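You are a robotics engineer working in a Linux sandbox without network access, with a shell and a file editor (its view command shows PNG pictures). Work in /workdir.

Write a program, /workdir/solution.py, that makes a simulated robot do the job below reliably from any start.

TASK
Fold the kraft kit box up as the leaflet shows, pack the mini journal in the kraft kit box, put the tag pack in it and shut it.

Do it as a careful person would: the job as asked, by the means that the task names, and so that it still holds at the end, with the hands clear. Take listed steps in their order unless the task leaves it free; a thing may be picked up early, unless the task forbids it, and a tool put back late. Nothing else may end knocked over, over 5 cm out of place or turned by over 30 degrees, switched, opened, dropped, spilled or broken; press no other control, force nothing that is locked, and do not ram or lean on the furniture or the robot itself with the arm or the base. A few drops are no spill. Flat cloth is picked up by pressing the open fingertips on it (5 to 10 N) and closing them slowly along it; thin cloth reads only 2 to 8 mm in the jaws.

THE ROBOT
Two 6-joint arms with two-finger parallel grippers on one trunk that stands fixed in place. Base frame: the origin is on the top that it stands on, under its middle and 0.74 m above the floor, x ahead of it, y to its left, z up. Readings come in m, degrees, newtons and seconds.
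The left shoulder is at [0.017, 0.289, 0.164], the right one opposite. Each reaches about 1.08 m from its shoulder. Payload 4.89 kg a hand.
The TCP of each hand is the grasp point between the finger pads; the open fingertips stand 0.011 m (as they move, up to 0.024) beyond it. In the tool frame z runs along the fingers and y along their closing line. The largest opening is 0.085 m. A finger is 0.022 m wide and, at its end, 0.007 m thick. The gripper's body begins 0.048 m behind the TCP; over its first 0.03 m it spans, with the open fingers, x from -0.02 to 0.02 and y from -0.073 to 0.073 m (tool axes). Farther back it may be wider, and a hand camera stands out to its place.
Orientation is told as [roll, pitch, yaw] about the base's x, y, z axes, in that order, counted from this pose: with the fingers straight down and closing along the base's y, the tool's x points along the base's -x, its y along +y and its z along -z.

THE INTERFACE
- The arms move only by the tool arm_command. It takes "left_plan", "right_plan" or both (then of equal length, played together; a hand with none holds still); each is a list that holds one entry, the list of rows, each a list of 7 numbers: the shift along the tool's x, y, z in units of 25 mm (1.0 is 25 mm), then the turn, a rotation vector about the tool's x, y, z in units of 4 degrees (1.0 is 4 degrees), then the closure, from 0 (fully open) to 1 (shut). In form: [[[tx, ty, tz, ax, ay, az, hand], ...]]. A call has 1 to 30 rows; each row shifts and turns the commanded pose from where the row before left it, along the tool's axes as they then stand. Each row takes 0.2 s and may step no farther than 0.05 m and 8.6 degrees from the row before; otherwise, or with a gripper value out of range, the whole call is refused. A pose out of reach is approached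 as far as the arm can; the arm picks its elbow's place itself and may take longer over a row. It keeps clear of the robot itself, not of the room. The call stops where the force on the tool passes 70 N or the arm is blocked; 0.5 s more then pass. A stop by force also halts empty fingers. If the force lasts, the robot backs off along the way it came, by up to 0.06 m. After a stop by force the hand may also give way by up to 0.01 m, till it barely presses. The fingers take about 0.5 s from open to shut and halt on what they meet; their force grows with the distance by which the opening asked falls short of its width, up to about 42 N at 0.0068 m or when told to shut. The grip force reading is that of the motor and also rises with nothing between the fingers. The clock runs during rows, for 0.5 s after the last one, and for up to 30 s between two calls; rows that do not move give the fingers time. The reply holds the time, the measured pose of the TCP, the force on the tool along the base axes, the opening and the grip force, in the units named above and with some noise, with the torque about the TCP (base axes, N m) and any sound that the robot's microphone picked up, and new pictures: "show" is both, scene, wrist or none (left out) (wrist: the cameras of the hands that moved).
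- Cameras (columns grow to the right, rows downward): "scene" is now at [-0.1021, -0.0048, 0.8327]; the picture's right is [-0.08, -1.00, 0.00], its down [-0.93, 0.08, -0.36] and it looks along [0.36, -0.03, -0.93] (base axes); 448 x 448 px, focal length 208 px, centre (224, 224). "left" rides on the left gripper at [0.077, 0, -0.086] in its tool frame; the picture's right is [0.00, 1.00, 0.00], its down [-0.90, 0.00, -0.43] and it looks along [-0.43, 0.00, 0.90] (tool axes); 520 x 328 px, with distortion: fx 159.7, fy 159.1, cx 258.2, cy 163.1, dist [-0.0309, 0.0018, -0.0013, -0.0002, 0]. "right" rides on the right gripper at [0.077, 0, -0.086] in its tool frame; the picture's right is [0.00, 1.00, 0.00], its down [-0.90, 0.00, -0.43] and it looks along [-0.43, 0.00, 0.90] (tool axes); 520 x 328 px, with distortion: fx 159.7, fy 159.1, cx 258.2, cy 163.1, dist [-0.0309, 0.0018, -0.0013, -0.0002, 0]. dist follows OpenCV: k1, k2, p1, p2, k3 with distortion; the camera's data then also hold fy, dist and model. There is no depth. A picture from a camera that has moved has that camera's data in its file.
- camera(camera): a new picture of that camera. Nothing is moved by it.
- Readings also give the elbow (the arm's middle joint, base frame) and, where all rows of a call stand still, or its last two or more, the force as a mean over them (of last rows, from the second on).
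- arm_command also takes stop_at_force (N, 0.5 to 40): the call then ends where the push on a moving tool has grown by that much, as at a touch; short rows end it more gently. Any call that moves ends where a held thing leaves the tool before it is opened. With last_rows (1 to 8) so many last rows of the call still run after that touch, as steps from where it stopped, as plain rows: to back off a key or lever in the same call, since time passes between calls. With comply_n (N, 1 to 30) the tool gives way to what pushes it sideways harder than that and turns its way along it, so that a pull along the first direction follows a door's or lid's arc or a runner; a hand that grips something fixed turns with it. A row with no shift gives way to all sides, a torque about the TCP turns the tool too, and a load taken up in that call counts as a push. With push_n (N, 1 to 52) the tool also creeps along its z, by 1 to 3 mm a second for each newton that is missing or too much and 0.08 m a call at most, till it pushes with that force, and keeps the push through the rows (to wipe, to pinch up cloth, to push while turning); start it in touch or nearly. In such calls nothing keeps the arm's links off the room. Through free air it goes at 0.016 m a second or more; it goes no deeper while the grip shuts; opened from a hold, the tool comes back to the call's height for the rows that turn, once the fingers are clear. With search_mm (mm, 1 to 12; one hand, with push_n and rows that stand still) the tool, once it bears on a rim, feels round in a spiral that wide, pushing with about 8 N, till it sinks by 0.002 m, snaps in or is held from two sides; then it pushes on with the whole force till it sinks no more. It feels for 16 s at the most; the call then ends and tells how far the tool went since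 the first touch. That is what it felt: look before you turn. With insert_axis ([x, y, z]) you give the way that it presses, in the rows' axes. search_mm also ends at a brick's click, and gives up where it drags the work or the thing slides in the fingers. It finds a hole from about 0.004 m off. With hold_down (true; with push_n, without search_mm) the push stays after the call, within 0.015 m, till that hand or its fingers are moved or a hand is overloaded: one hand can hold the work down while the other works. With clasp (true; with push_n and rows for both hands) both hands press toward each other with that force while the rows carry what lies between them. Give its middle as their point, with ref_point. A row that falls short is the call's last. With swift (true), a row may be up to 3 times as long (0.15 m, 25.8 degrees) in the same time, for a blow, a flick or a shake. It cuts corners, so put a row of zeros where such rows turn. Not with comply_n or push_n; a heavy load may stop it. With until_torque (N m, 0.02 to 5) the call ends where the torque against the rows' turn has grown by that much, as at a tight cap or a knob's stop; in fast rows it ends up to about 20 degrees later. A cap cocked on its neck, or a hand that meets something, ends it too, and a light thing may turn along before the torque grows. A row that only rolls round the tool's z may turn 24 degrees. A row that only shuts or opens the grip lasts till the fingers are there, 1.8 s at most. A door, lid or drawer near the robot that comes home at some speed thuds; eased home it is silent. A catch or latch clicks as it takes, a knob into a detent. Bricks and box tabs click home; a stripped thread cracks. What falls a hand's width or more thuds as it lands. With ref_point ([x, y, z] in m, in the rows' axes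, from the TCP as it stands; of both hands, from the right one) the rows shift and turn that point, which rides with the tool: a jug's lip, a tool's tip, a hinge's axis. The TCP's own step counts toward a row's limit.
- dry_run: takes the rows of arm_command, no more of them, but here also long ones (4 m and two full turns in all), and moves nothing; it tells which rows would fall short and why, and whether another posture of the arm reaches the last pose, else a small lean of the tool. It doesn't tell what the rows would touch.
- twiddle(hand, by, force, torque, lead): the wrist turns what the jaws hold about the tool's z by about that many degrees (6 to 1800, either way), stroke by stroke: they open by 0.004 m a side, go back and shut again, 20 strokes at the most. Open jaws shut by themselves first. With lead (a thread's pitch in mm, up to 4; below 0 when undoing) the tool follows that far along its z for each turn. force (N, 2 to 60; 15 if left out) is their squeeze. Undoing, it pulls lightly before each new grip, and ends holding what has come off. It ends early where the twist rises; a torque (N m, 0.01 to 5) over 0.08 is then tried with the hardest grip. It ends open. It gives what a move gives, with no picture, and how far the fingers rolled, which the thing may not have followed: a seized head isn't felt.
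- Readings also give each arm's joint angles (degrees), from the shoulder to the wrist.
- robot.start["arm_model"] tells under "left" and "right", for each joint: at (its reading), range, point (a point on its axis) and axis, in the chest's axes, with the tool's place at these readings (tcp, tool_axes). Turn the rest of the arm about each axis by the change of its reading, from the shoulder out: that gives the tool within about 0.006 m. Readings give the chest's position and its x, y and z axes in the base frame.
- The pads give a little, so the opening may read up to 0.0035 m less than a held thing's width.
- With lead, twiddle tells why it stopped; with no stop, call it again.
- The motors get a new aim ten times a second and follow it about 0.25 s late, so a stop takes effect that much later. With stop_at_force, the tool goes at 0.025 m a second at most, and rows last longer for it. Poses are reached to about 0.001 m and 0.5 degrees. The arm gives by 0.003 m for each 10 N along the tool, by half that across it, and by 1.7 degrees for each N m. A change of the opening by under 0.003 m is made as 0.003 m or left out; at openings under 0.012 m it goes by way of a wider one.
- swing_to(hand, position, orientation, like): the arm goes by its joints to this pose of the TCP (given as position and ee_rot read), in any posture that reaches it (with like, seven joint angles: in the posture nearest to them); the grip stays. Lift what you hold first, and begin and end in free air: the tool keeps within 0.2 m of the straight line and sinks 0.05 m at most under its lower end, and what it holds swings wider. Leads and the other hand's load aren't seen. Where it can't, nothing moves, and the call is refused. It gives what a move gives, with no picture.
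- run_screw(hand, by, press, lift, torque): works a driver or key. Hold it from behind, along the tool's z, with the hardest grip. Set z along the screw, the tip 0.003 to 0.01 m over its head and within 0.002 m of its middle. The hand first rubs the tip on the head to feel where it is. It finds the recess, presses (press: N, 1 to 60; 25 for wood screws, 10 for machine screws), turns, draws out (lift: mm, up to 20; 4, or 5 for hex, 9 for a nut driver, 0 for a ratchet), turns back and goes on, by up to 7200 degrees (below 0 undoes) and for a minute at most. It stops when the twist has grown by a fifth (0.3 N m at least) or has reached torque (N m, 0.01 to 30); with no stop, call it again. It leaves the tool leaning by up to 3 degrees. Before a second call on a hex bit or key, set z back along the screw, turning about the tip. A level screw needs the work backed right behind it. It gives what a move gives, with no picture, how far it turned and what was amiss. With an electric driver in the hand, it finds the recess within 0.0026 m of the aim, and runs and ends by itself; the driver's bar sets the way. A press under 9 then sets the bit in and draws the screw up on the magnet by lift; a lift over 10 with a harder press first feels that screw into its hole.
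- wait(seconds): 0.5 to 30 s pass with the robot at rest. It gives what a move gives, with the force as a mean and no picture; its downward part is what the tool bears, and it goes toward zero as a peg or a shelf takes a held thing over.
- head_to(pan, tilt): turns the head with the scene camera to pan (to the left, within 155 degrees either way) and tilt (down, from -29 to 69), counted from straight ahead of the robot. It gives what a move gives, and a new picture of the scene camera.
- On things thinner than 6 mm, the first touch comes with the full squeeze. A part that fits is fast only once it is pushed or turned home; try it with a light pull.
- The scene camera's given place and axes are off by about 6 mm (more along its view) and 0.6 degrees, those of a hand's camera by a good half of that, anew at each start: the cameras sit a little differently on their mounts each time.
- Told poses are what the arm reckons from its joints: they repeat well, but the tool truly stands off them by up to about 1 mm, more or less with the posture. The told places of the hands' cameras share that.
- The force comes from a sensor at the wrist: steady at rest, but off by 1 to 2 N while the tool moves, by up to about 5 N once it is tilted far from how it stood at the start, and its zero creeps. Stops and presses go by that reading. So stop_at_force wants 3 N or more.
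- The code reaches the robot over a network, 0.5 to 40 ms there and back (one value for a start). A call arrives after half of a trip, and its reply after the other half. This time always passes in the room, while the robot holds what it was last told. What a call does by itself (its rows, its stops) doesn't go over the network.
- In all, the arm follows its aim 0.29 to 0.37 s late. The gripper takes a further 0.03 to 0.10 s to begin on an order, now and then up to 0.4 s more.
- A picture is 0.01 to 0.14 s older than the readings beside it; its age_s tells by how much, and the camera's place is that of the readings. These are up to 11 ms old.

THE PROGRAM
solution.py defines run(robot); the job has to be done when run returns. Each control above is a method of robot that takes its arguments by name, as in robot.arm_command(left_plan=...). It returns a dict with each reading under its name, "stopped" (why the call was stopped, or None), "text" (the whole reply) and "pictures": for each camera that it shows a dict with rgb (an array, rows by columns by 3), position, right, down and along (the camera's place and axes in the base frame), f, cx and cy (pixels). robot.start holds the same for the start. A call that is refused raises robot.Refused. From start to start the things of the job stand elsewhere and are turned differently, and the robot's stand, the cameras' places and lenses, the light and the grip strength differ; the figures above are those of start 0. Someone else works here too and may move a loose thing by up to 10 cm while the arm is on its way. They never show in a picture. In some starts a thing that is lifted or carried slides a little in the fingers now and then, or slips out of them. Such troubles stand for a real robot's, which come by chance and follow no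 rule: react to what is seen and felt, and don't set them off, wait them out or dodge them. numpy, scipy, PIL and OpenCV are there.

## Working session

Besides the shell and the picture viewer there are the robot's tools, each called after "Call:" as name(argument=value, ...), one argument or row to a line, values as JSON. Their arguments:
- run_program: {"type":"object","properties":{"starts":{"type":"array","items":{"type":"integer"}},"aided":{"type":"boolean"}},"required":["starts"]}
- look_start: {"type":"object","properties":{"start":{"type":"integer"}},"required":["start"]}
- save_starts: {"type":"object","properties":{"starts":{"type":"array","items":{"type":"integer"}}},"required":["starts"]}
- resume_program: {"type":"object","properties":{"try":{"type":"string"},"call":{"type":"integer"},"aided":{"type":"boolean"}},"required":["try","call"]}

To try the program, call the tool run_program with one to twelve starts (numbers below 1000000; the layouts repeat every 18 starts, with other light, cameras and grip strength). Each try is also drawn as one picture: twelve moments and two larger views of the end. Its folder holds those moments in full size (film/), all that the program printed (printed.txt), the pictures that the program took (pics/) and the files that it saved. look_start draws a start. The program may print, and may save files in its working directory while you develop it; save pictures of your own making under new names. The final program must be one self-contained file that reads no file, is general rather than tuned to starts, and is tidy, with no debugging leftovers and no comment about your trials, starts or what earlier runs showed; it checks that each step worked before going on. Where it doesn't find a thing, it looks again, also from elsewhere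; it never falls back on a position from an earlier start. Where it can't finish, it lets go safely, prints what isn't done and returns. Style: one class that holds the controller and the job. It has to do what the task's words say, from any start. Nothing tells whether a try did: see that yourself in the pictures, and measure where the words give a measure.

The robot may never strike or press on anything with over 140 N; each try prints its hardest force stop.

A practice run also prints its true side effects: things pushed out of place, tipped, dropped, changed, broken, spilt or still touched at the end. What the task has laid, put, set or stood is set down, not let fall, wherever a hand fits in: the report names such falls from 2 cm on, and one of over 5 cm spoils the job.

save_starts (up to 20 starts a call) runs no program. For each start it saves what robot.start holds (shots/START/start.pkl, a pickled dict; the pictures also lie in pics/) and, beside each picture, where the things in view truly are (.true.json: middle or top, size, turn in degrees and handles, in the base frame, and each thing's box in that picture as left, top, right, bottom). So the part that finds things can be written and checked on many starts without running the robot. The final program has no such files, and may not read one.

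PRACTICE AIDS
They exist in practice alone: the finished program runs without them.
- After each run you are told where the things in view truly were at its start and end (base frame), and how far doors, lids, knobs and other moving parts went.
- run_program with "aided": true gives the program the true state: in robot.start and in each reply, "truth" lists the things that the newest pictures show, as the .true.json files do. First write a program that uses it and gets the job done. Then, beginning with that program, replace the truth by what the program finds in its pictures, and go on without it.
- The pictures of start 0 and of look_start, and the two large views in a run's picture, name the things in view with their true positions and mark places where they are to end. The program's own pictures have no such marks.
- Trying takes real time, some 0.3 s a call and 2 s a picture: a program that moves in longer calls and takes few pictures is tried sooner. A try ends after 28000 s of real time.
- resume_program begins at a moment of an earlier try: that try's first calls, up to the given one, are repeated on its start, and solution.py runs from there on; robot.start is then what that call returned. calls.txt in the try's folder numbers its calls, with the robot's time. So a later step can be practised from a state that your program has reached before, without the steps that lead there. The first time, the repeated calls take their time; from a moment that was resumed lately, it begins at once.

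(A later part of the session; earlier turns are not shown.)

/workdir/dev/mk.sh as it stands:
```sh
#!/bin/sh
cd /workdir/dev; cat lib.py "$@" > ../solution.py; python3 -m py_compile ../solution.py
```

```bash
cd /workdir; cat src/d_prep.py src/e_fold.py
```

```text
    # ---------------------------------------------------------------- making room

    def parking_spot(self, hand):
        """Beside the stations and the blank, and where the hand can later pick a thing up."""
        rim = np.vstack([rim for rim, _ in placed_faces(self.box, box_faces(self.folds))])
        for y in np.arange(275.0, 330.0, 10.0) * SIDE[hand]:
            if np.linalg.norm(rim[:, :2] - (305.0, y), axis=1).min() > 65:
                break
        return np.array([305.0, y])

    def park(self, name):
        """Slides a thing out of the way of the folding with a fingertip on its top."""
        for _ in range(4):
            hand = "left" if self.items[name][1] > 0 else "right"
            spot, top = self.parking_spot(hand), ITEM_SIZE[name][2]
            if np.linalg.norm(self.items[name][:2] - spot) < 20:
                return
            track = np.linspace(self.items[name][:2], spot, 6)

            def finger(point, z):
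                return self.reaching(hand, *point, z, bearing(point - ARM_FOOT[hand]) + 90 * SIDE[hand])

            self.travel(height=self.headroom() + 40, **{hand: finger(track[0], top + 4)})
            self.move(speed=8.0, **{hand: [finger(track[0], top - 2.2)]})
            self.move(speed=35.0, **{hand: [finger(point, top - 2.2) for point in track]})
            self.move(speed=60.0, **{hand: [self.raised(hand, top + 25)]})
            self.find_item(name)
        raise RuntimeError(f"the {name} could not be moved aside")

    def clamp_spots(self, place, edges, gap):
        """Where the two fingers stand on the table, this far off two opposite edges of the blank."""
        across = np.subtract(*edges) / np.linalg.norm(np.subtract(*edges))
        return {hand: on_table(place, [*(edge + across * SIDE[hand] * (EDGE + gap)), 0])[:2]
                for hand, edge in zip(HANDS, edges)}

    def clamp_reach(self, places, edges):
        """Through how many of these places both hands can follow two edges of the blank."""
        for count, place in enumerate(places):
            spots = self.clamp_spots(place, edges, 0.0 if count else 12.0)
            if not 40 < bearing(spots["left"] - spots["right"]) < 155 or any(
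                    np.linalg.norm(spot) < 112 or np.linalg.norm(spot - ARM_FOOT[hand]) < 235
                    or spot[0] + SIDE[hand] * spot[1] < 130 for hand, spot in spots.items()):
                return count
        return len(places)

    def nudge_blank(self):
        """Turns and slides the blank toward its station, held lightly between two fingertips."""
        rim = np.vstack([rim for rim, _ in box_faces({})])
        goal = np.array([*FRONT_STATION[:2], wrap(FRONT_STATION[2], self.box[2])])
        places = np.linspace(self.box, goal, 3 + int(abs(goal[2] - self.box[2]) / 4))
        for place in places[1:]:
            place[0] -= max(0.0, on_table(place, rim)[:, 0].max() - FARTHEST_AHEAD)
        edges = max((pair[::order] for pair in CLAMP_EDGES for order in (1, -1)),
                    key=lambda pair: self.clamp_reach(places, pair))
        places = places[:self.clamp_reach(places, edges)]
        if len(places) < 2:
            raise RuntimeError("no two edges of the blank are in reach")

        def fingers(steps):
            paths = {hand: [] for hand in HANDS}
            for place, gap, z in steps:
                spots = self.clamp_spots(place, edges, gap)
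                for hand in HANDS:
                    paths[hand].append(self.reaching(hand, *spots[hand], z, bearing(spots[hand] - spots[OTHER[hand]])))
            return paths

        self.travel(**{hand: path[0] for hand, path in fingers([(places[0], 12, 5)]).items()})
        self.trim(*HANDS)
        self.move(speed=15.0, **fingers([(places[0], 12, HOVER), (places[0], -0.8, HOVER)]))
        self.move(speed=40.0, spin=20.0, **fingers([(place, -0.8, HOVER) for place in places]))
        self.move(speed=40.0, **fingers([(places[-1], 6, HOVER), (places[-1], 8, 30)]))
        self.box = places[-1]

    def make_room(self):
        for name in ITEM_SIZE:
            self.park(name)
        for _ in range(9):
            self.find_box()
            if np.linalg.norm(self.box[:2] - FRONT_STATION[:2]) < 12 and abs(wrap(self.box[2] - FRONT_STATION[2])) < 4:
                self.box[2] = wrap(self.box[2])
                return
            self.nudge_blank()
        raise RuntimeError("the blank could not be brought into reach")

    # ---------------------------------------------------------------- folding
    # A crease keeps only part of a bend, so each panel is bent well past its goal and held there.

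    def pin(self, hand, x, y, push=None):
        """A fingertip over a spot of the base, or pressing it down with this force."""
        z = 10.0 if push is None else CARD + EDGE * sin(15) - GIVE * push
        return self.at(x, y, z, tool_axes(90 * SIDE[hand], 15))

    def wall_grip(self, hand, y, z, lean=0.0, back=0.0, opening=0.0):
        """Astride the front wall, the wrist leaning to the hand's own side."""
        return self.at(65.5, y + SIDE[hand] * back * sin(lean), z + back * cos(lean),
                       tool_axes(90 * SIDE[hand], lean), opening)

    def take_wall(self, hand, y, z, lean=0.0):
        self.travel(height=self.headroom(), **{hand: self.wall_grip(hand, y, z, lean, 50, 30)})
        self.descend(**{hand: self.wall_grip(hand, y, z, lean, 0, 30)})
        if not 7.0 < self.grip(hand, 0.0) < 11.5:
            raise RuntimeError("the front wall is not between the fingers")

    def leave_wall(self, hand):
        self.grip(hand, 30.0)
        self.move(speed=80.0, **{hand: [self.backed(hand, 65.0)]})

    def slide_box(self, station, y, z, lean=0.0):
        """Slides the box, whose front wall the right hand holds, to a station and lets go."""
        path = []
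        for self.box in np.linspace(self.box, station, 5):
            path.append(self.wall_grip("right", y, z, lean))
        self.move(speed=55.0, spin=20.0, right=path)
        self.leave_wall("right")

    def hold_bend(self, seconds, back_off, *hands):
        """Keeps a bend for a while, backs off, and gives the least push that the hands had felt."""
        self.pause(seconds)
        held = {hand: self.force(hand) for hand in hands}
        back_off()
        self.pause(0.5)
        return min(np.linalg.norm(held[hand] - self.force(hand)) for hand in hands)

    def mirrored(self, x, spots):
        """Paths for both hands with the inner edges of their fingertips at these (y, z) and (-y, z)."""
        return {hand: [self.at(x, SIDE[hand] * (y + EDGE), z, tool_axes(90 * SIDE[hand])) for y, z in spots]
                for hand in HANDS}

    def fold_pair(self, x, edge, lift, under, over, away, seconds):
        """Prises two opposite panels up by their edges, gets under them and bends them over."""
        self.travel(**{hand: path[0] for hand, path in self.mirrored(x, [(edge + 9, 5)]).items()})
        self.trim(*HANDS)
        self.move(speed=15.0, **self.mirrored(x, [(edge + 9, HOVER), (edge, HOVER), (edge - 0.5, -0.5)] + lift))
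        self.move(speed=40.0, **self.mirrored(x, under))
        self.move(speed=27.0, **self.mirrored(x, over))
        if self.hold_bend(seconds, lambda: self.move(speed=50.0, **self.mirrored(x, away)), *HANDS) < 1.5:
            raise RuntimeError("a panel slipped from under the finger")

    def fold_sides(self):
        self.look_at_box()
        self.fold_pair(0, 125.5, lift=[(117, -0.5), (117, 0), (116, 6), (114.5, 11), (113, 17), (112, 22), (112, 22)],
                       under=[(124, 15), (132, 10), (132, 2)],
                       over=[(124, 2), (119, 13), (111, 24), (100, 25), (88, 25), (66, 22), (62, 17)],
                       away=[(88, 28), (100, 30), (105, 60)], seconds=6)
        self.check_folds({"left side": 84, "right side": 84}, least=74)

    def check_folds(self, expected, least):
        self.folds.update(expected)
        self.look_at_box(*expected)
        for name in expected:
            if self.folds[name] < least:
                raise RuntimeError(f"the {name} has not stayed up")

    def fold_ear(self, hand, end):
        """Sweeps an ear round its upright crease; end is 1 at the front and -1 at the back."""
        side, holder = SIDE[hand], OTHER[hand]

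        def finger(angle, z=None):
            facing = min(angle, 75)
            clear = CARD / 2 + EDGE * abs(cos(angle - facing)) + 10 * abs(sin(angle - facing))
            return self.at(end * (65.7 + 33 * cos(angle) + clear * sin(angle)), side * (90 - 33 * sin(angle) + clear * cos(angle)),
                           z or np.interp(angle, (0, 70, 110), (12, 16, 26)),
                           tool_axes(bearing((end * sin(facing), side * cos(facing))), np.interp(angle, (70, 110), (8, 0))))

        spot = (-25 if end > 0 else 0, -48 * side)
        self.travel(**{holder: self.pin(holder, *spot), hand: self.at(97 * end, 119 * side, 12, tool_axes(90 * side, 8))})
        self.move(speed=15.0, **{holder: [self.pin(holder, *spot, push=18)]})
        self.move(speed=60.0, **{hand: [finger(angle) for angle in (0, 20, 45, 60, 80, 90, 110, 125, 147)]})
        push = self.hold_bend(4.5, lambda: self.move(**{hand: [finger(angle) for angle in (120, 100, 80, 60)]}), hand)
        self.move(**{hand: [finger(60, 65)]})
        self.move(**{holder: [self.raised(holder, 65)]})
        if push < 1.0:
            raise RuntimeError("an ear slipped from the finger")
        self.folds[f"{hand} {'front' if end > 0 else 'back'} ear"] = 85.0
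        self.look_at_box("left side", "right side")

    def straighten_sides(self):
        self.travel(**{hand: path[0] for hand, path in self.mirrored(0, [(110, 28)]).items()})
        self.move(speed=30.0, **self.mirrored(0, [(95, 28), (86, 28)]))
        self.pause(2)
        self.move(speed=75.0, **self.mirrored(0, [(105, 28), (105, 60)]))
        self.check_folds({"left side": 84, "right side": 84}, least=74)

    def raise_front_wall(self):
        """Lifts the front wall by the blank's front edge, and bends its top back over the ears."""
        def finger(spots, y=0.0):
            return [self.at(x + EDGE, y, z, tool_axes(0)) for x, z in spots]

        self.travel(left=self.pin("left", -35, 45), right=finger([(166, 5)])[0])
        self.move(speed=15.0, left=[self.pin("left", -35, 45, push=36)])
        for first in (True, False):
            self.trim("right")
            self.move(speed=15.0, right=finger([(166, HOVER), (151.5, HOVER)]))
            self.move(speed=6.0, right=finger([(151.5, -1.5), (148.5, -1.5), (148.5, -1.5)]))
            self.move(speed=50.0, right=finger([(149, 0), (148.7, 7), (147.3, 16.6), (141.5, 33.8), (136, 42)]))
            if first:
                self.pause(2)
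                self.move(speed=100.0, right=finger([(170, 42), (166, 6)]))
        self.move(speed=40.0, right=finger([(129, 48), (114, 55), (94, 63), (76, 68), (68, 72), (54, 70), (54, 70)], -15))
        self.move(speed=25.0, right=finger([(41, 59), (29, 47), (22, 43), (22, 34), (24, 27), (25.5, 24)], -15))
        if self.hold_bend(5, lambda: self.move(speed=75.0, right=finger([(20, 36), (14, 50), (14, 95)], -15)), "right") < 2.0:
            raise RuntimeError("the front wall slipped from the finger")

    def roll_inner_wall(self):
        """Pinches the inner wall down over the ears till its tabs are in their slots."""
        def jaws(rear_x, rear_z, front_x, front_z):
            lean = np.degrees(np.arctan2(rear_z - front_z, front_x - rear_x))
            return self.at((rear_x + front_x) / 2, -18, (rear_z + front_z) / 2, tool_axes(-90, lean, 0),
                           np.hypot(front_x - rear_x, front_z - rear_z))

        self.travel(height=100.0, right=jaws(60, 130, 130, 82))
        self.move(speed=75.0, right=[jaws(42, 72, 111, 25)])
        self.move(speed=40.0, right=[jaws(10, 70, 72, 27)] * 2)
        for tips in ((36, 45, 71.5, 24), (42, 30, 71.5, 22), (50, 14, 71.5, 14), (48, 9, 71.5, 9),
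                     (55, 10, 71, 10), (59, 12, 71, 12), (65.6, 13, 65.7, 13)):
            self.move(speed=20.0, spin=15.0, right=[jaws(*tips)] * 3)
        width = self.width("right")
        self.leave_wall("right")
        if not 7.0 < width < 11.0:
            raise RuntimeError("the inner wall has not gone home")
        self.move(speed=100.0, right=[self.wall_grip("right", 0, 75), self.wall_grip("right", 0, 47)])
        self.move(speed=10.0, right=[self.wall_grip("right", 0, 33)] * 3)
        self.move(speed=60.0, right=[self.raised("right", 75)])
        self.move(speed=60.0, left=[self.raised("left", 75)])

    def fold_front(self):
        self.raise_front_wall()
        self.roll_inner_wall()
        self.folds.update({"wall top": 86.0, "inner wall": 93.0, "left front ear": 90.0, "right front ear": 90.0})
        self.check_folds({"front wall": 89}, least=80)

    def bring_to(self, station):
        for _ in range(3):
            if np.linalg.norm(self.box[:2] - station[:2]) < 8 and abs(wrap(self.box[2] - station[2])) < 3:
                return
            self.take_wall("right", 0, 18)
            self.slide_box(station, 0, 18)
            self.look_at_box()
        raise RuntimeError("the box could not be slid to its station")

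    def crease_wings(self):
        self.fold_pair(-183, 112.9, lift=[(105, -1), (105, 0), (104, 5), (102.5, 10), (101, 15), (100.5, 18), (100.5, 18)],
                       under=[(113, 12), (120, 8), (120, 2)],
                       over=[(111, 2), (107, 10), (101, 19), (92, 20), (82, 20), (66, 18), (58, 16), (51, 11)],
                       away=[(58, 17), (68, 22), (82, 24), (97, 24), (102, 60)], seconds=5.5)
        self.check_folds({"left wing": 96, "right wing": 96}, least=86)

    def lift_lid(self):
        """Swings the lid and the back wall up by the left wing, far enough for a finger to get behind."""
        def grip(angle, opening=0.0, back=0.0):
            lean = angle - 12
            return self.at(-69 - 130 * cos(angle) + 12 * sin(angle) + back * sin(lean), 80,
                           CARD / 2 + 130 * sin(angle) + 12 * cos(angle) + back * cos(lean), tool_axes(180, lean, 0), opening)

        self.travel(left=grip(0, 32, 50))
        self.descend(left=grip(0, 32))
        if not 1.5 < self.grip("left", 0.0) < 5.0:
            raise RuntimeError("the wing is not between the fingers")
        self.move(speed=75.0, spin=25.0, left=[grip(angle) for angle in range(10, 71, 10)])
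        self.pause(3)
        self.move(speed=75.0, spin=25.0, left=[grip(angle) for angle in (60, 50, 40, 32)])
        self.grip("left", 32.0)
        self.move(speed=100.0, left=[grip(32, 32, 60)])
        self.folds["back wall"] = 31.0

    def fold_back_wall_and_flap(self):
        """Pushes the back wall upright by the flap's edge, then pinches the flap and bends it."""
        def behind(angle, opening=FULL_OPENING, gap=0.0):
            return self.at(-69 - 197 * cos(angle) - CARD / 2 - gap + max(opening, CARD) / 2, 45, 197 * sin(angle) - 21,
                           tool_axes(90), opening)

        def on_flap(angle, bend, opening=0.0, back=0.0):
            lean = angle - 90 + bend
            return self.at(-69 - 167 * cos(angle) + (7.5 + back) * sin(lean), 45,
                           CARD / 2 + 167 * sin(angle) + (7.5 + back) * cos(lean), tool_axes(90, lean, 0), opening)

        self.take_wall("right", -55, 22, 20)
        if self.folds["back wall"] < 22:
            self.lift_lid()
        start = self.folds["back wall"]
        self.travel(height=self.headroom(), left=behind(start, gap=20))
        self.move(speed=70.0, left=[behind(angle) for angle in np.linspace(start, 91, 8)])
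        self.move(speed=50.0, left=[behind(91, opening) for opening in (60, 40, 20, 0, 0, 0)])
        if not 1.5 < self.width("left") < 5.0:
            raise RuntimeError("the flap is not between the fingers")
        self.pause(5)
        self.move(speed=60.0, spin=20.0, left=[on_flap(91 - 45 * share, 102 * share) for share in np.linspace(0.1, 1, 10)])
        self.pause(3)
        self.move(speed=60.0, spin=25.0, left=[on_flap(45, bend) for bend in (85, 70, 57)])
        self.grip("left", 26.0)
        self.move(speed=80.0, left=[on_flap(45, 57, 26, 55)])
        self.folds.update({"back wall": 44.0, "flap": 57.0, "lid": 1.0})
        self.slide_box(PACK_STATION, -55, 22, 20)
        self.look_at_box("back wall", "lid", "flap")
```

```bash
cd /workdir; cat src/g_pack.py src/h_run.py src/dev_base.py; cat f1.py fake.py vt.py
```

```text
    # ---------------------------------------------------------------- packing and shutting

    def pack(self, name):
        length, width, height = ITEM_SIZE[name]
        self.find_item(name)
        self.park(name)
        place = self.items[name]
        hand = "left" if place[1] > 0 else "right"
        self.travel(height=self.headroom(), **{OTHER[hand]: self.resting(OTHER[hand])})
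        middle = wrist_roll_middle(hand, np.array([*place[:2], 0]), TOOL_DOWN)
        axes = tool_axes(middle + (place[2] - middle + 90) % 180 - 90)
        self.travel(**{hand: (np.array([*place[:2], 3.0]), axes, FULL_OPENING - 5)})
        self.grip(hand, width + 4)
        squeeze = width - 6
        if abs(self.grip(hand, squeeze) - width + 1) > 3:
            raise RuntimeError(f"the {name} is not between the fingers")

        def seat(z):
            return self.at(-5, ITEM_SEAT[name], z, tool_axes(180), squeeze)

        path = self.route(hand, seat(53), 53)
        self.move(speed=90.0, carrying=True, **{hand: path})
        self.trim(hand)
        self.move(guard=4.0, carrying=True, **{hand: [seat(12)]})
        self.move(speed=8.0, guard=4.0, carrying=True, **{hand: [seat(4)]})
        self.grip(hand, width + 8)
        self.move(speed=80.0, **{hand: [self.raised(hand, 75)]})
        self.look_at_box()

    def shut(self):
        """Pushes the lid over with one fingertip, which then curls the flap in behind the front wall."""
        def finger(x, z, lean=0.0):  # by the rear edge of its tip
            return self.at(x + EDGE * cos(lean), 0, z - EDGE * sin(lean), tool_axes(0, lean))

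        def on_flap(lid, flap, inward=0.0, lean=5.0):
            return finger(-69 + 128 * sin(lid) + 11 * sin(lid + flap) - 1.5 * cos(lid + flap) - inward,
                          41.5 + 128 * cos(lid) + 11 * cos(lid + flap) + 1.5 * sin(lid + flap), lean)

        def backstop(x, z, y=0.0):
            return self.at(x - EDGE, y, z, tool_axes(180))

        wall, lid = self.folds["back wall"], self.folds["back wall"] + self.folds["lid"]
        x, z = -69 - 39 * cos(wall) - 128 * cos(lid), 39 * sin(wall) + 128 * sin(lid)
        self.take_wall("left", 48, 27, 40)
        self.travel(height=self.headroom(), right=finger(x - 2 * EDGE - 12, z - 16))
        arc = [finger(-69 - 2 * EDGE - 167 * cos(angle), 167 * sin(angle) - 20)
               for angle in (54, 65, 80, 90) if angle > bearing((-69 - x, z)) + 4]
        self.move(speed=90.0, right=arc + [finger(-70, 143), finger(-40, 139), finger(-5, 138)])
        self.move(speed=40.0, right=[finger(17, 137), on_flap(42.5, 60, lean=0)])
        self.grip("left", 30.0)
        self.move(left=[self.backed("left", 90), backstop(-40, 70, 150), backstop(-90, 70, 130), backstop(-90, 70), backstop(-90, 15)])
        self.move(speed=20.0, left=[backstop(-69.5, 15)])
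        for pose in ((50, 70, 0), (58, 80, 1), (64, 92, 2), (70, 104, 3), (74, 106, 3), (78, 104, 3), (81, 102, 2.5)):
            self.move(speed=25.0, spin=15.0, right=[on_flap(*pose)])
        self.move(speed=20.0, right=[finger(56, 46.5, 5)] * 2)
        self.move(speed=10.0, right=[finger(60, 47, 5), finger(66, 48, 5)])
        self.move(speed=75.0, right=[finger(68, 85, 5), finger(25, 85)])
        self.move(speed=20.0, right=[finger(25, 41)])
        self.pause(5)
        self.move(speed=12.0, right=[finger(25, 52)])
        self.move(speed=40.0, right=[finger(25, 90)], left=[backstop(-90, 20)])
        self.folds.update({"back wall": 87.0, "lid": 92.0, "flap": 90.0, "left back ear": 90.0, "right back ear": 90.0})
        self.look_at_box("back wall", "lid")

    # ---------------------------------------------------------------- the job

    def steps(self):
        return [
            ("find the blank, the journal and the tag pack", self.survey),
            ("make room for the folding", self.make_room),
            ("measure the blank", self.calibrate),
            ("fold the sides up", self.fold_sides),
            ("fold the right front ear in", lambda: self.fold_ear("right", 1)),
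            ("fold the left front ear in", lambda: self.fold_ear("left", 1)),
            ("set the sides upright", self.straighten_sides),
            ("fold the front wall over the ears", self.fold_front),
            ("slide the box forward", lambda: self.bring_to(BACK_STATION)),
            ("fold the right back ear in", lambda: self.fold_ear("right", -1)),
            ("fold the left back ear in", lambda: self.fold_ear("left", -1)),
            ("crease the wings of the lid", self.crease_wings),
            ("fold the back wall up and the flap in", self.fold_back_wall_and_flap),
            ("pack the mini journal", lambda: self.pack("mini journal")),
            ("put the tag pack in", lambda: self.pack("tag pack")),
            ("shut the box", self.shut),
        ]


import pickle,sys
SHORT={'right side':'S+','left side':'S-','right front ear':'E+','left front ear':'E-','front wall':'F','wall top':'T','inner wall':'I','right back ear':'e+','left back ear':'e-','back wall':'B','lid':'L','right lid wing':'W+','left lid wing':'W-','lid flap':'P'}
MINE={'left side':'S+','right side':'S-','left front ear':'E+','right front ear':'E-','front wall':'F','wall top':'T','inner wall':'I','left back ear':'e+','right back ear':'e-','back wall':'B','lid':'L','left wing':'W+','right wing':'W-','flap':'P'}
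def f3(v,n=1): return '['+' '.join(f'{x:.{n}f}' for x in v)+']'
PROBE=()
class Dev(KitBoxPacker):
    def __init__(s,robot):
        s.logf=open('log.txt','w'); s.vlog=open('moves.txt','w'); s.tr={}; s.now={}; s.shots=[]; s.n=0; s.states=[]
        outer=s
        class Count:
            def __getattr__(_,k):
                a=getattr(robot,k)
                if k not in('arm_command','wait','camera','head_to','swing_to'): return a
                def f(**kw):
                    outer.n+=1; r=a(**kw)
                    if k=='camera': outer.take(r)
                    return r
                return f
        super().__init__(Count()); s.take(robot.start)
    def log(s,*a): print(f"{s.reply['t']:.0f}s",*a,file=s.logf,flush=True); print('##',*a,file=s.vlog,flush=True)
    def take(s,r):
        s.now={t['name']:t for t in r.get('truth',[])}; s.tr.update(s.now)
    def true_box(s):
        t=s.tr['kraft kit box']; ys=[t['yaw']-90]
        for q in s.now.values():
            off={'front wall':90,'back wall':-90,'lid':-90,'lid flap':-90,'left side':180,'right side':0}.get(q['name'][14:])
            if off is not None and 'axis' in q: ys.append(ys[0]+wrap(bearing(q['axis'])+off-ys[0]))
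        return np.array([t['centre'][0]*1000,t['centre'][1]*1000,wrap(np.mean(ys[1:] or ys))])
    def true_item(s,n):
        t=s.tr[n]; return np.array([t['centre'][0]*1000,t['centre'][1]*1000,wrap(t['yaw']+90)])
    def angles(s,only=None):
        a={n[14:]:t['now'] for n,t in s.tr.items() if 'now' in t}
        return ' '.join(f"{b}{a[k]:.0f}" for k,b in SHORT.items() if abs(a.get(k,0))>(7 if b[0] in 'eE' else 1.5) and (only is None or b[0] in only))
    def err(s,place=None):
        if 'kraft kit box' not in s.tr: return ''
        e=(s.box if place is None else place)-s.true_box(); return 'err'+f3([*(turn(-s.box[2])@[e[0],e[1],0])[:2],wrap(e[2])])
    def look(s,*c):
        v=super().look(*c); tag=sys._getframe(1).f_code.co_name
        s.shots.append(dict(tag=tag,step=s.step,pics=[(x.camera,x.picture) for x in v],truth=dict(s.tr),box=s.box,folds=dict(s.folds),mount=dict(s.mount_error),t=s.reply['t']))
        return v
    def fit_box(s,views,guess,loose=()):
        r=super().fit_box(views,guess,loose); s.shots[-1].update(loose=loose,box=guess); s.last_fit=r; return r
    def look_at_box(s,*loose):
        before=s.box.copy()
        try: super().look_at_box(*loose)
        finally: s.log(f' look {s.last_fit[0]:.2f}',*[f'{MINE[n]}{s.folds[n]:.0f}' for n in loose],'moved',f3(s.box-before,0),s.err(),s.angles())
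    def find_box(s,views=None):
        super().find_box(views); s.log(f' find_box {s.last_fit[0]:.2f}',f3(s.box,0),s.err())
    def calibrate(s):
        super().calibrate(); s.log(' calib',f3(s.mount_error['left']),f3(s.mount_error['right']),s.err())
    def spot_item(s,name,views):
        r=super().spot_item(name,views)
        if r and name in s.tr: e=s.items[name]-s.true_item(name); s.log(' ',name,f3(s.items[name],0),'err',f3([e[0],e[1],(e[2]+90)%180-90],0))
        else: s.log(' ',name,r and f3(s.items[name],0))
        return r
    def hold_bend(s,*a):
        r=super().hold_bend(*a); s.log(f' push {r:.1f}'); return r
    def move(s,*a,**k):
        try: return super().move(*a,**k)
        finally:
            f=sys._getframe(1); names=[]
            while f: names.append(f.f_code.co_name); f=f.f_back
            names=[n for n in names if n not in('<lambda>','move')]
            name=names[0] if names[0] not in('travel','grip','descend','hold_bend') else next(n for n in names if n not in('travel','grip','descend','hold_bend'))+'.'+names[0]
            r=s.reply; t=f"{name} {r['t']:.0f}s"; B=turn(-s.box[2]) if s.box is not None else np.eye(3); O=np.array([*s.box[:2],0]) if s.box is not None else np.zeros(3)
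            for h in HANDS:
                F=B@r.get(h+'_mean force',r[h+'_wrist_force'])
                if h in k:
                    p,R,w=s.measured(h); e=B@(p-s.aim[h][0])
                    t+=f" |{h[0].upper()} {f3(B@(p-O))}"+(f" e{f3(e)}" if np.linalg.norm(e)>1.2 else '')+(f" F{f3(F,0)}" if np.linalg.norm(F)>1.8 else '')+(f" w{w:.1f}" if .5<w<84 else '')
                elif np.linalg.norm(F)>5: t+=f" |{h[0]}F{f3(F,0)}"
            x=[l[:170] for l in r['text'].split('\n') if not l.startswith(('t:','left_','right_','chest','head','left joints','right joints','pictures','truth')) and l!='stopped: None']
            if name in PROBE and s.tr:
                s.robot.camera(camera='scene'); s.robot.camera(camera=next(h for h in HANDS if h in k)); t+=' -> '+s.angles(PROBE[name])+' '+s.err()
            if x: s.log(' !!',t,*x)
            else: print(t,file=s.vlog,flush=True)
    def state(s): return {k:getattr(s,k) for k in('box','folds','items','mount_error','calibrated','aim')}
    def dump(s): pickle.dump(s.shots,open('shots.pkl','wb')); pickle.dump(s.states,open('states.pkl','wb'))
def run(robot):
    s=Dev(robot); first=0
    if RESUME: first,st=pickle.loads(RESUME); s.__dict__.update(st)
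    try:
        for k,(what,step) in list(enumerate(s.steps()))[first:LAST+1]:
            s.step=k; s.states.append((k,s.n,pickle.dumps((k,s.state())))); s.log(f'[{k}] call {s.n}',what)
            step()
    except RuntimeError as e:
        s.log('FAIL',e); robot.camera(camera='left'); 
        for c in('left','right','scene'): s.robot.camera(camera=c)
        s.log(s.err(),s.angles())
    finally: s.states.append((99,s.n,pickle.dumps((s.step+1,s.state())))); s.dump()cat: f1.py: No such file or directory
cat: fake.py: No such file or directory
cat: vt.py: No such file or directory
```

```bash
cd /workdir/src; cat mk.sh f1.py fake.py vt.py; ls ../runs | tail -5; ls ../start0/pics ../pics | head -30
```

```text
#!/bin/sh
# mk.sh LAST PROBE [run step]
cd /workdir/src; cat a_head.py a2_model.py b_ctrl.py c_look.py d_prep.py e_fold.py g_pack.py h_run.py dev_base.py > ../solution.py
python3 - "$@" >> ../solution.py <<'P'
import sys,pickle,glob
a=sys.argv[1:]; print('LAST=',a[0]); print('PROBE={',a[1],'}')
if len(a)>2:
    k,n,st=[x for x in pickle.load(open(glob.glob(f'/workdir/runs/{a[2]}/states.pkl')[0],'rb')) if x[0]==int(a[3])][0]
    print('RESUME=',st); print('resume at call',n,file=sys.stderr)
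else: print('RESUME=None')
P
python3 -m py_compile ../solution.py
import os,json; os.chdir('/tmp'); import sys; sys.path[:0]=['/workdir','/workdir/src']
import fake, solution as S, numpy as np
class D(S.KitBoxPacker):
    def look(s,*c): return [None]
    def spot_item(s,name,views):
        if name not in s.items: s.items[name]=S.Dev.true_item(s,name)
        else: h='left' if s.items[name][1]>0 else 'right'; s.items[name][:2]=s.parking_spot(h)
        return True
    def find_box(s,views=None):
        if s.box is None: s.box=S.Dev.true_box(s)
        else: next(s.overviews())
    def nudge_blank(s): super().nudge_blank(); print('   nudge',np.round(s.box))
    def fit_box(s,views,guess,loose=()): return 1,s.box,s.folds
    def hold_bend(s,*a): super().hold_bend(*a); return 5
    def width(s,h):
        w=super().width(h); n=[f.f_code.co_name for f in(sys._getframe(1),sys._getframe(2))]
        if 'measured' in n: return w
        return 9 if 'take_wall' in n or 'roll_inner_wall' in n else w+5 if 'pack' in n else 3
S.fit_outline=lambda v,f,g,*a:(np.array(g),1,100)
for k in map(int,sys.argv[2:]):
    r=fake.Fake(k); d=D(r); d.tr=d.now={t['name']:t for t in sum([json.load(open(f'/workdir/shots/{k}/pics/000_{c}.true.json'))['things'] for c in('left','right','scene')],[])}
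    print(k)
    try:
        for w,st in d.steps()[:int(sys.argv[1])+1]: st()
    except RuntimeError as e: print('ERR',e)
    r.report()
"""offline kinematic stand-in: joint limits and rough clearances"""
import sys,pickle,numpy as np
from scipy.spatial.transform import Rotation as Rot
R0=np.diag([-1.,1,-1]); Z=np.array([0,0,1.])
def unit(v): return v/np.linalg.norm(v)
def arm(h,p,R):
    M=np.diag([1,1 if h=='left' else -1,1.]); p=M@p; z=M@R[:,2]; x=M@R[:,0]
    W=p-0.242*z; b=np.array([.06,.42,.164]); dv=W-b; rr=np.hypot(*dv[:2])
    ph=np.arctan2(dv[1],dv[0])+np.arcsin(min(1,.134/rr)); er=np.array([np.cos(ph),np.sin(ph),0]); el=np.cross(Z,er)
    a6=unit(np.cross(z,el)); w1=W-.1*a6-b; r,hz=w1@er,w1[2]
    c=np.clip((r*r+hz*hz-.425**2-.392**2)/(2*.425*.392),-1,1)
    q4=np.arccos(c); q2=np.arctan2(r,hz)-np.arctan2(.392*np.sin(q4),.425+.392*c)
    q5=(np.degrees(q2+q4+np.arctan2(a6[2],a6@er))+66)%360-66
    q6=np.degrees(np.arctan2(np.cross(-el,z)@a6,-el@z))
    q7=np.degrees(np.arctan2(np.cross(-a6,x)@-z,-a6@x))
    W1=W-.1*a6; E=b+.425*(np.sin(q2)*er+np.cos(q2)*Z); F=b+r*er+hz*Z
    caps={'fing':(p+.02*z,p-.03*z,.015),'body':(p-.07*z,p-.14*z,.042),'cam':(p+.07*x-.086*z,p+.07*x-.11*z,.025),'w3':(p-.16*z,W-.02*z,.045),'w2':(W,W1,.045),'w1':(W1-.02*el,F,.048),'fore':(F,E,.045)}
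    return np.array([-np.degrees(ph),np.degrees(q2),np.degrees(q4),q5,q6,q7]),rr,{k:(M@a,M@c_,r_) for k,(a,c_,r_) in caps.items()}
T=np.linspace(0,1,9)[:,None]
def gap(a,b):
    A=a[0]+T*(a[1]-a[0]); d=b[1]-b[0]; t=np.clip((A-b[0])@d/(d@d),0,1)[:,None]
    return np.linalg.norm(A-b[0]-t*d,axis=1).min()-a[2]-b[2]
MAST=(np.array([0,0,0.]),np.array([-.02,0,.8]),.04)
class Fake:
    class Refused(Exception): pass
    def __init__(s,start,verbose=False):
        s.start=pickle.load(open(f'/workdir/shots/{start}/start.pkl','rb')); s.r=dict(s.start); s.r['text']=''; s.r['stopped']=None; s.verbose=verbose
        s.pose={h:(np.array(s.r[h+'_position']),Rot.from_euler('xyz',s.r[h+'_ee_rot'],degrees=True).as_matrix()@R0) for h in('left','right')}
        s.q={h:arm(h,*s.pose[h])[0] for h in s.pose}; s.worst={}
    def who(s):
        f=sys._getframe(2); n=[]
        while f: 
            if f.f_code.co_name not in('move','travel','grip','both','run','<module>','arm_command','<lambda>','attempt'): n.append(f.f_code.co_name)
            f=f.f_back
        return '.'.join(n[:2][::-1])
    def note(s,k,v,info=''):
        w=s.worst.setdefault(s.name,{})
        if k not in w or v<w[k][0]: w[k]=(v,info)
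    def arm_command(s,left_plan=None,right_plan=None,**kw):
        plans={h:p[0] for h,p in(('left',left_plan),('right',right_plan)) if p}; s.name=s.who()
        assert len({len(p) for p in plans.values()})==1
        for i in range(len(next(iter(plans.values())))):
            for h,p in plans.items():
                row=np.array(p[i]); assert np.linalg.norm(row[:3])<=2.0 and np.linalg.norm(row[3:6])<=2.15,(s.name,row)
                P,R=s.pose[h]; s.pose[h]=(P+R@row[:3]*.025,R@Rot.from_rotvec(np.radians(4*row[3:6])).as_matrix()); s.r[h+'_width']=.085*(1-row[6])
            A={h:arm(h,*s.pose[h]) for h in s.pose}
            for h in plans:
                q,rr,caps=A[h]; s.note('roll',175-abs(q[5]) if abs(q[5]-s.q[h][5])<90 else -99,h[0]); s.q[h]=q
                s.note('foot',rr*1000-262,h[0]); s.note('elbow',164-q[2],h[0]); s.note('q6',min(q[4],170-q[4]),h[0])
                for k,c in caps.items(): s.note('mast',gap(c,MAST)*1000,h[0]+k)
            for k,c in A['left'][2].items():
                for k2,c2 in A['right'][2].items():
                    if np.linalg.norm(c[0]-c2[0])<.5: s.note('arms',gap(c,c2)*1000,k+'/'+k2)
            s.r['t']+=.2
        s.r['t']+=.5
        for h in plans: s.r[h+'_position']=s.pose[h][0].tolist(); s.r[h+'_ee_rot']=Rot.from_matrix(s.pose[h][1]@R0.T).as_euler('xyz',degrees=True).tolist()
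        return dict(s.r)
    def wait(s,seconds): s.r['t']+=seconds; return dict(s.r)
    def camera(s,camera): return dict(s.r)
    def report(s,lim=dict(roll=12,foot=8,elbow=3,mast=25,arms=15,q6=15)):
        for n,w in s.worst.items():
            b=[f'{k}={v:.0f}({i})' for k,(v,i) in w.items() if v<lim[k]]
            if b: print('  ',n,*b)
        print('  t=%.0f'%s.r['t'])
import pickle,numpy as np,cv2,sys,glob
from PIL import Image
sys.path[:0]=['/workdir','/workdir/src']
def shots(run): return pickle.load(open(glob.glob(f'/workdir/runs/{run}/shots.pkl')[0],'rb'))
def rz(a): a=np.radians(a); return np.array([[np.cos(a),-np.sin(a),0],[np.sin(a),np.cos(a),0],[0,0,1]])
def proj(c,P):
    d=np.asarray(P)/1000-c['position']; z=d@c['along']; x=d@c['right']/z; y=d@c['down']/z
    if 'dist' in c:
        k1,k2,p1,p2,k3=c['dist']; r2=x*x+y*y; s=1+k1*r2+k2*r2*r2+k3*r2**3
        x,y=x*s+2*p1*x*y+p2*(r2+2*x*x),y*s+p1*(r2+2*y*y)+2*p2*x*y
    u=np.stack([c['cx']+c['f']*x,c['cy']+c.get('fy',c['f'])*y],-1); u[z<0.005]=-1e4
    return u
def rect(c,box,xr,yr,res,z=3):
    X,Y=np.meshgrid(np.arange(*xr,res),np.arange(yr[1],yr[0],-res))
    u=proj(c,np.stack([X,Y,0*X+z],-1)@rz(box[2]).T+(box[0],box[1],0)).astype(np.float32)
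    return cv2.remap(c['rgb'],u[...,0],u[...,1],cv2.INTER_CUBIC)
def tbox(tr):
    now={t['name']:t for t in tr}; t=now['kraft kit box']; ys=[t['yaw']-90]
    for q in tr:
        off={'front wall':90,'wall top':90,'inner wall':90,'back wall':-90,'lid':-90,'lid flap':-90,'left side':180,'right side':0}.get(q['name'][14:])
        if off is not None and 'axis' in q: ys.append(ys[0]+(np.degrees(np.arctan2(q['axis'][1],q['axis'][0]))+off-ys[0]+180)%360-180)
    return np.array([t['centre'][0]*1000,t['centre'][1]*1000,np.mean(ys[1:] or ys)])
def grid(ims,n,name='/workdir/z.png'):
    ims=list(ims)+[ims[0]*0]*(-len(ims)%n); Image.fromarray(np.vstack([np.hstack(ims[i:i+n]) for i in range(0,len(ims),n)])).save(name)
033_start13
033_start14
033_start15
033_start4
034_start1
../pics:

../start0/pics:
000_left.json
000_left.png
000_right.json
000_right.png
000_scene.json
000_scene.png
```

View /workdir/start0/pics/000_scene.png

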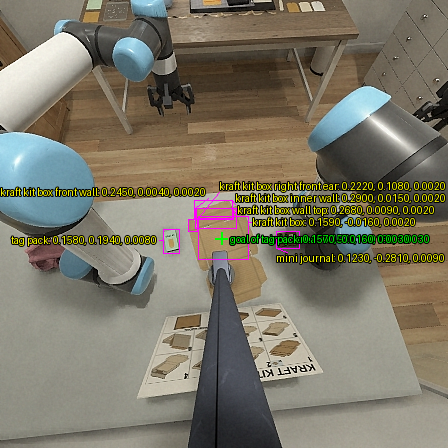

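```bash
cd /workdir/src; sh mk.sh 15 ""
```

```text
(no output)
```

Call:
run_program(
  starts=[0,1,13],
  aided=true,
)

```text
start 0: the program ran to its end; ended at 211 s after 106 calls; force stops 0; side effects: none; picture: runs/035_start0/film.png
truly, at the start (base frame, m): kraft kit box middle [0.159, -0.016, 0.002], turned 103.0 degrees; mini journal middle [0.123, -0.281, 0.009], turned -177.0 degrees; kraft kit box inside top [0.157, -0.016, 0.003], turned 103.0 degrees; tag pack middle [0.158, 0.194, 0.008], turned 100.0 degrees; kraft kit box inner wall middle [0.29, 0.015, 0.002], turned to 0.0 degrees (shut 90.0, open 0.0); kraft kit box wall top middle [0.268, 0.009, 0.002], turned to -0.0 degrees (shut 90.0, open 0.0); kraft kit box front wall middle [0.245, 0.004, 0.002], turned to -0.0 degrees (shut 90.0, open 0.0); kraft kit box right front ear middle [0.222, 0.108, 0.002], turned to 0.0 degrees (shut 90.0, open 0.0)
truly, at the end (base frame, m): kraft kit box middle [0.217, 0.021, 0.002], turned 54.0 degrees; mini journal middle [0.305, -0.273, 0.009], turned 151.0 degrees; kraft kit box inside top [0.215, 0.022, 0.003], turned 54.0 degrees; tag pack middle [0.307, 0.279, 0.008], turned 137.0 degrees; kraft kit box right front ear middle [0.311, 0.035, 0.025], turned to 84.3 degrees (shut 90.0, open 0.0); kraft kit box left side middle [0.163, -0.053, 0.021], turned to 75.7 degrees (shut 90.0, open 0.0); kraft kit box left back ear middle [0.092, -0.002, 0.02], turned to -0.5 degrees (shut 90.0, open 0.0); kraft kit box front wall middle [0.289, -0.031, 0.002], turned to 0.1 degrees (shut 90.0, open 0.0); kraft kit box wall top middle [0.307, -0.045, 0.002], turned to 0.0 degrees (shut 90.0, open 0.0); kraft kit box left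 front ear middle [0.232, -0.074, 0.026], turned to 83.5 degrees (shut 90.0, open 0.0); kraft kit box inner wall middle [0.325, -0.058, 0.002], turned to -0.0 degrees (shut 90.0, open 0.0); kraft kit box right side middle [0.269, 0.094, 0.021], turned to 79.5 degrees (shut 90.0, open 0.0); kraft kit box back wall middle [0.145, 0.073, 0.002], turned to 0.0 degrees (shut 90.0, open 0.0); kraft kit box right back ear middle [0.201, 0.149, 0.02], turned to -11.3 degrees (shut 90.0, open 0.0); kraft kit box left lid wing middle [0.018, 0.045, 0.002], turned to 0.1 degrees (shut 90.0, open 0.0); kraft kit box lid middle [0.077, 0.122, 0.002], turned to -0.0 degrees (shut 90.0, open 0.0)
truly, parts that move: kraft kit box inner wall turns from 90 (shut) to 0 (open) degrees: 0 at the start, 0 to 0 on the way, -0 at the end; kraft kit box wall top turns from 90 (shut) to 0 (open) degrees: -0 at the start, -0 to -0 on the way, 0 at the end; kraft kit box front wall turns from 90 (shut) to 0 (open) degrees: -0 at the start, -0 to 0.2 on the way, 0.1 at the end; kraft kit box right front ear turns from 90 (shut) to 0 (open) degrees: 0 at the start, -27.8 to 145.6 on the way, 84.3 at the end; kraft kit box left front ear turns from 90 (shut) to 0 (open) degrees: 0 at the start, -8.1 to 144.5 on the way, 83.5 at the end; kraft kit box left side turns from 90 (shut) to 0 (open) degrees: 0 at the start, 0 to 140 on the way, 75.7 at the end; kraft kit box right side turns from 90 (shut) to 0 (open) degrees: 0 at the start, 0 to 148.1 on the way, 79.5 at the end; kraft kit box left back ear turns from 90 (shut) to 0 (open) degrees: 0 at the start, -8.4 to 0.1 on the way, -0.5 at the end

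start 1: the program ran to its end; ended at 196 s after 103 calls; force stops 0; side effects: none; picture: runs/035_start1/film.png
truly, at the start (base frame, m): kraft kit box middle [0.205, -0.09, 0.002], turned 79.0 degrees; mini journal middle [0.207, -0.297, 0.009], turned 15.0 degrees; kraft kit box inside top [0.203, -0.089, 0.003], turned 79.0 degrees; tag pack middle [0.263, 0.183, 0.008], turned 38.0 degrees; kraft kit box right front ear middle [0.313, -0.002, 0.002], turned to 0.0 degrees (shut 90.0, open 0.0); kraft kit box inner wall middle [0.337, -0.115, 0.002], turned to 0.0 degrees (shut 90.0, open 0.0); kraft kit box wall top middle [0.315, -0.11, 0.002], turned to -0.0 degrees (shut 90.0, open 0.0)
truly, at the end (base frame, m): kraft kit box middle [0.212, 0.023, 0.002], turned 54.0 degrees; mini journal middle [0.302, -0.289, 0.009], turned 4.0 degrees; kraft kit box inside top [0.211, 0.024, 0.003], turned 54.0 degrees; tag pack middle [0.308, 0.278, 0.008], turned 59.0 degrees; kraft kit box left front ear middle [0.228, -0.071, 0.026], turned to 84.0 degrees (shut 90.0, open 0.0); kraft kit box right side middle [0.263, 0.095, 0.021], turned to 85.0 degrees (shut 90.0, open 0.0); kraft kit box right back ear middle [0.194, 0.148, 0.021], turned to -7.7 degrees (shut 90.0, open 0.0); kraft kit box front wall middle [0.284, -0.029, 0.002], turned to -0.0 degrees (shut 90.0, open 0.0); kraft kit box wall top middle [0.303, -0.042, 0.002], turned to -0.0 degrees (shut 90.0, open 0.0); kraft kit box inner wall middle [0.321, -0.055, 0.002], turned to 0.1 degrees (shut 90.0, open 0.0); kraft kit box left side middle [0.159, -0.051, 0.021], turned to 76.8 degrees (shut 90.0, open 0.0); kraft kit box back wall middle [0.14, 0.075, 0.002],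 turned to 0.0 degrees (shut 90.0, open 0.0); kraft kit box right front ear middle [0.338, 0.045, 0.021], turned to -7.4 degrees (shut 90.0, open 0.0); kraft kit box left back ear middle [0.087, -0.001, 0.02], turned to -3.6 degrees (shut 90.0, open 0.0); kraft kit box right lid wing middle [0.126, 0.203, 0.002], turned to 0.2 degrees (shut 90.0, open 0.0); kraft kit box lid middle [0.072, 0.123, 0.002], turned to -0.0 degrees (shut 90.0, open 0.0)
truly, parts that move: kraft kit box right front ear turns from 90 (shut) to 0 (open) degrees: 0 at the start, -21.7 to 0 on the way, -7.4 at the end; kraft kit box inner wall turns from 90 (shut) to 0 (open) degrees: 0 at the start, 0 to 0.2 on the way, 0.1 at the end; kraft kit box wall top turns from 90 (shut) to 0 (open) degrees: -0 at the start, -0.1 to -0 on the way, -0 at the end; kraft kit box front wall turns from 90 (shut) to 0 (open) degrees: -0 at the start, -0 to -0 on the way, -0 at the end; kraft kit box left front ear turns from 90 (shut) to 0 (open) degrees: 0 at the start, -16.2 to 145.3 on the way, 84 at the end; kraft kit box left side turns from 90 (shut) to 0 (open) degrees: 0 at the start, 0 to 143.6 on the way, 76.8 at the end; kraft kit box right side turns from 90 (shut) to 0 (open) degrees: 0 at the start, 0 to 145.7 on the way, 85 at the end; kraft kit box left back ear turns from 90 (shut) to 0 (open) degrees: 0 at the start, -16.6 to 0.1 on the way, -3.6 at the end

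start 13: the program ran to its end; ended at 416 s after 199 calls; force stops 0; side effects: none; picture: runs/035_start13/film.png
truly, at the start (base frame, m): kraft kit box middle [0.16, -0.04, 0.002], turned -103.0 degrees; mini journal middle [0.092, 0.245, 0.009], turned -176.0 degrees; kraft kit box inside top [0.162, -0.04, 0.003], turned -103.0 degrees; tag pack middle [0.095, -0.228, 0.008], turned -135.0 degrees; kit box leaflet middle [0.511, 0.061, 0.133], turned -78.0 degrees; kraft kit box left lid wing middle [0.352, 0.013, 0.002], turned to 0.0 degrees (shut 90.0, open 0.0); kraft kit box left back ear middle [0.27, 0.042, 0.002], turned to 0.0 degrees (shut 90.0, open 0.0); kraft kit box lid flap middle [0.404, -0.099, 0.002], turned to 0.0 degrees (shut 90.0, open 0.0)
truly, at the end (base frame, m): kraft kit box middle [0.309, -0.069, 0.002], turned 58.0 degrees; mini journal middle [0.293, 0.287, 0.009], turned -120.0 degrees; kraft kit box inside top [0.308, -0.068, 0.003], turned 58.0 degrees; tag pack middle [0.297, -0.277, 0.008], turned 178.0 degrees; kraft kit box left back ear middle [0.218, -0.088, 0.021], turned to 86.3 degrees (shut 90.0, open 0.0); kraft kit box right side middle [0.355, 0.005, 0.021], turned to 88.5 degrees (shut 90.0, open 0.0); kraft kit box wall top middle [0.365, -0.104, 0.041], turned to 82.6 degrees (shut 90.0, open 0.0); kraft kit box inner wall middle [0.362, -0.102, 0.022], turned to 96.2 degrees (shut 90.0, open 0.0); kraft kit box front wall middle [0.368, -0.105, 0.021], turned to 89.3 degrees (shut 90.0, open 0.0); kraft kit box back wall middle [0.234, -0.022, 0.002], turned to 0.0 degrees (shut 90.0, open 0.0); kraft kit box right back ear middle [0.282, 0.054, 0.021], turned to -7.3 degrees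 (shut 90.0, open 0.0); kraft kit box left side middle [0.263, -0.143, 0.021], turned to 88.5 degrees (shut 90.0, open 0.0); kraft kit box left lid wing middle [0.11, -0.058, 0.002], turned to 0.1 degrees (shut 90.0, open 0.0); kraft kit box lid middle [0.163, 0.022, 0.002], turned to 0.0 degrees (shut 90.0, open 0.0); kit box leaflet middle [0.511, 0.061, 0.133], turned -78.0 degrees; kraft kit box lid flap middle [0.096, 0.064, 0.002], turned to 0.1 degrees (shut 90.0, open 0.0)
truly, parts that move: kraft kit box left lid wing turns from 90 (shut) to 0 (open) degrees: 0 at the start, 0 to 0.1 on the way, 0.1 at the end; kraft kit box left back ear turns from 90 (shut) to 0 (open) degrees: 0 at the start, -16.5 to 148.9 on the way, 86.3 at the end; kraft kit box lid flap turns from 90 (shut) to 0 (open) degrees: 0 at the start, 0 to 0.1 on the way, 0.1 at the end; kraft kit box right back ear turns from 90 (shut) to 0 (open) degrees: 0 at the start, -21.3 to 0 on the way, -7.3 at the end; kraft kit box right lid wing turns from 90 (shut) to 0 (open) degrees: 0 at the start, -0.1 to 0.2 on the way, 0.1 at the end; kraft kit box back wall turns from 90 (shut) to 0 (open) degrees: -0 at the start, -0.1 to 0.4 on the way, 0 at the end; kraft kit box left side turns from 90 (shut) to 0 (open) degrees: 0 at the start, 0 to 143.5 on the way, 88.5 at the end; kraft kit box right side turns from 90 (shut) to 0 (open) degrees: 0 at the start, 0 to 145.4 on the way, 88.5 at the end
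```

```bash
cd /workdir/runs; for s in 0 1 13; do echo == $s; cat 035_start$s/log.txt | cut -c1-220; done
```

```text
== 0
0s [0] call 0 find the blank, the journal and the tag pack
6s   mini journal [123 -282 -87] err [0 -1 -0]
6s   tag pack [153 191 10] err [-5 -3 -0]
6s  find_box 0.84 [155 -19 13] err[-4.9 -1.9 -0.2]
6s [1] call 5 make room for the folding
30s   mini journal [306 -274 61] err [1 -1 -0]
49s   tag pack [304 283 47] err [-3 4 -0]
56s  find_box 0.82 [155 -19 13] err[-5.0 -1.8 -0.2]
83s  find_box 0.63 [210 15 -36] err[-1.8 -4.1 -0.4]
83s [2] call 38 measure the blank
129s  calib [0.4 -0.1 2.1 -0.5 0.5 0.0] [2.1 1.5 -3.0 -0.0 -0.3 -0.2] err[-0.9 0.3 -0.1]
129s [3] call 64 fold the sides up
134s  look 0.71 moved [0 0 0] err[-0.8 0.5 -0.0] 
160s  push 10.5
163s  look 0.71 S+87 S-84 moved [2 3 -0] err[-0.6 -0.3 -0.2] S+86 S-82 E+-11 e+-11
163s [4] call 80 fold the right front ear in
183s  push 1.0
190s  look 0.71 S+87 S-78 moved [0 0 0] err[-0.5 -0.1 0.3] S+86 S-76 E+-11 E-84 e+-11
190s [5] call 93 fold the left front ear in
209s  push 0.7
211s FAIL an ear slipped from the finger
211s err[-1.3 -0.7 -0.1] S+80 S-76 E+84 E-84 e+-11
== 1
0s [0] call 0 find the blank, the journal and the tag pack
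7s   mini journal [210 -301 -75] err [3 -4 0]
7s   tag pack [258 181 -52] err [-5 -2 -0]
7s  find_box 0.70 [202 -95 -11] err[-2.1 -5.5 0.5]
7s [1] call 5 make room for the folding
25s   mini journal [304 -288 -86] err [2 1 0]
43s   tag pack [307 280 -31] err [-1 2 0]
49s  find_box 0.69 [202 -95 -11] err[-1.9 -5.4 0.5]
74s  find_box 0.69 [209 5 -31] err[0.2 -6.1 0.1]
96s  find_box 0.67 [209 18 -36] err[0.5 -5.9 -0.0]
96s [2] call 48 measure the blank
141s  calib [-0.3 1.0 4.0 -0.2 0.4 0.1] [3.1 -0.7 -5.3 -0.2 -0.2 0.2] err[-0.1 -0.6 -0.0]
141s [3] call 74 fold the sides up
146s  look 0.83 moved [-0 -0 0] err[-0.1 -1.0 0.1] 
172s  push 11.9
175s  look 0.82 S+85 S-85 moved [-0 0 0] err[-0.4 -0.7 0.2] S+85 S-84 E+-7 e+-8
175s [4] call 90 fold the right front ear in
193s  push 0.5
196s FAIL an ear slipped from the finger
196s err[-0.4 -0.7 0.2] S+85 S-77 E+-7 E-84 e+-8
== 13
0s [0] call 0 find the blank, the journal and the tag pack
6s   mini journal [94 238 -86] err [2 -7 0]
6s   tag pack [90 -226 -46] err [-5 2 -1]
6s  find_box 0.53 [159 -48 166] err[-0.6 7.9 -0.4]
6s [1] call 5 make room for the folding
31s   mini journal [286 277 -37] err [-6 -0 0]
54s   tag pack [298 -278 -93] err [1 -1 -1]
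61s  find_box 0.50 [160 -39 165] err[-0.1 -1.1 -1.3]
96s  find_box 0.41 [165 -19 -125] err[5.7 -0.3 -1.2]
129s  find_box 0.46 [196 30 -43] err[4.0 -6.3 -0.1]
153s  find_box 0.47 [206 17 -36] err[2.9 -6.4 -0.2]
153s [2] call 63 measure the blank
198s  calib [2.4 -0.9 -1.6 -0.2 0.7 0.0] [-0.7 -1.3 2.8 -0.5 0.3 -0.9] err[0.1 0.2 0.0]
198s [3] call 89 fold the sides up
203s  look 0.78 moved [-0 0 0] err[-0.0 0.3 0.1] 
230s  push 12.3
233s  look 0.79 S+84 S-84 moved [1 1 0] err[-0.4 0.4 0.1] S+85 S-84 E+-7 e+-7
233s [4] call 105 fold the right front ear in
252s  push 1.5
259s  look 0.78 S+84 S-77 moved [1 0 0] err[-0.1 0.7 0.2] S+85 S-77 E+-7 E-84 e+-7
259s [5] call 118 fold the left front ear in
278s  push 1.4
285s  look 0.80 S+75 S-78 moved [-0 -0 -0] err[0.4 -0.6 0.1] S+78 S-77 E+84 E-84 e+-7
285s [6] call 131 set the sides upright
298s  look 0.80 S+84 S-85 moved [0 -0 0] err[-0.0 0.1 -0.2] S+85 S-84 E+84 E-84 e+-7
298s [7] call 140 fold the front wall over the ears
339s  push 5.9
367s  !! roll_inner_wall 367s |lF[-5 -1 33] |R [64.9 0.3 42.1] e[-0.6 0.3 9.1] F[-3 -9 27] heard: click, click
374s  look 0.86 F86 moved [-0 0 -1] err[-1.2 -0.6 -0.2] S+88 S-88 E+90 E-90 F89 T84 I95 e+-7
374s [8] call 176 slide the box forward
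393s  look 0.87 moved [-2 2 0] err[-1.2 0.3 -0.0] S+88 S-88 E+90 E-90 F89 T83 I96 e+-7
393s [9] call 186 fold the right back ear in
413s  push 0.9
416s FAIL an ear slipped from the finger
416s err[-1.2 0.3 -0.0] S+88 S-88 E+90 E-90 F89 T83 I96 e+-7 e-86
```

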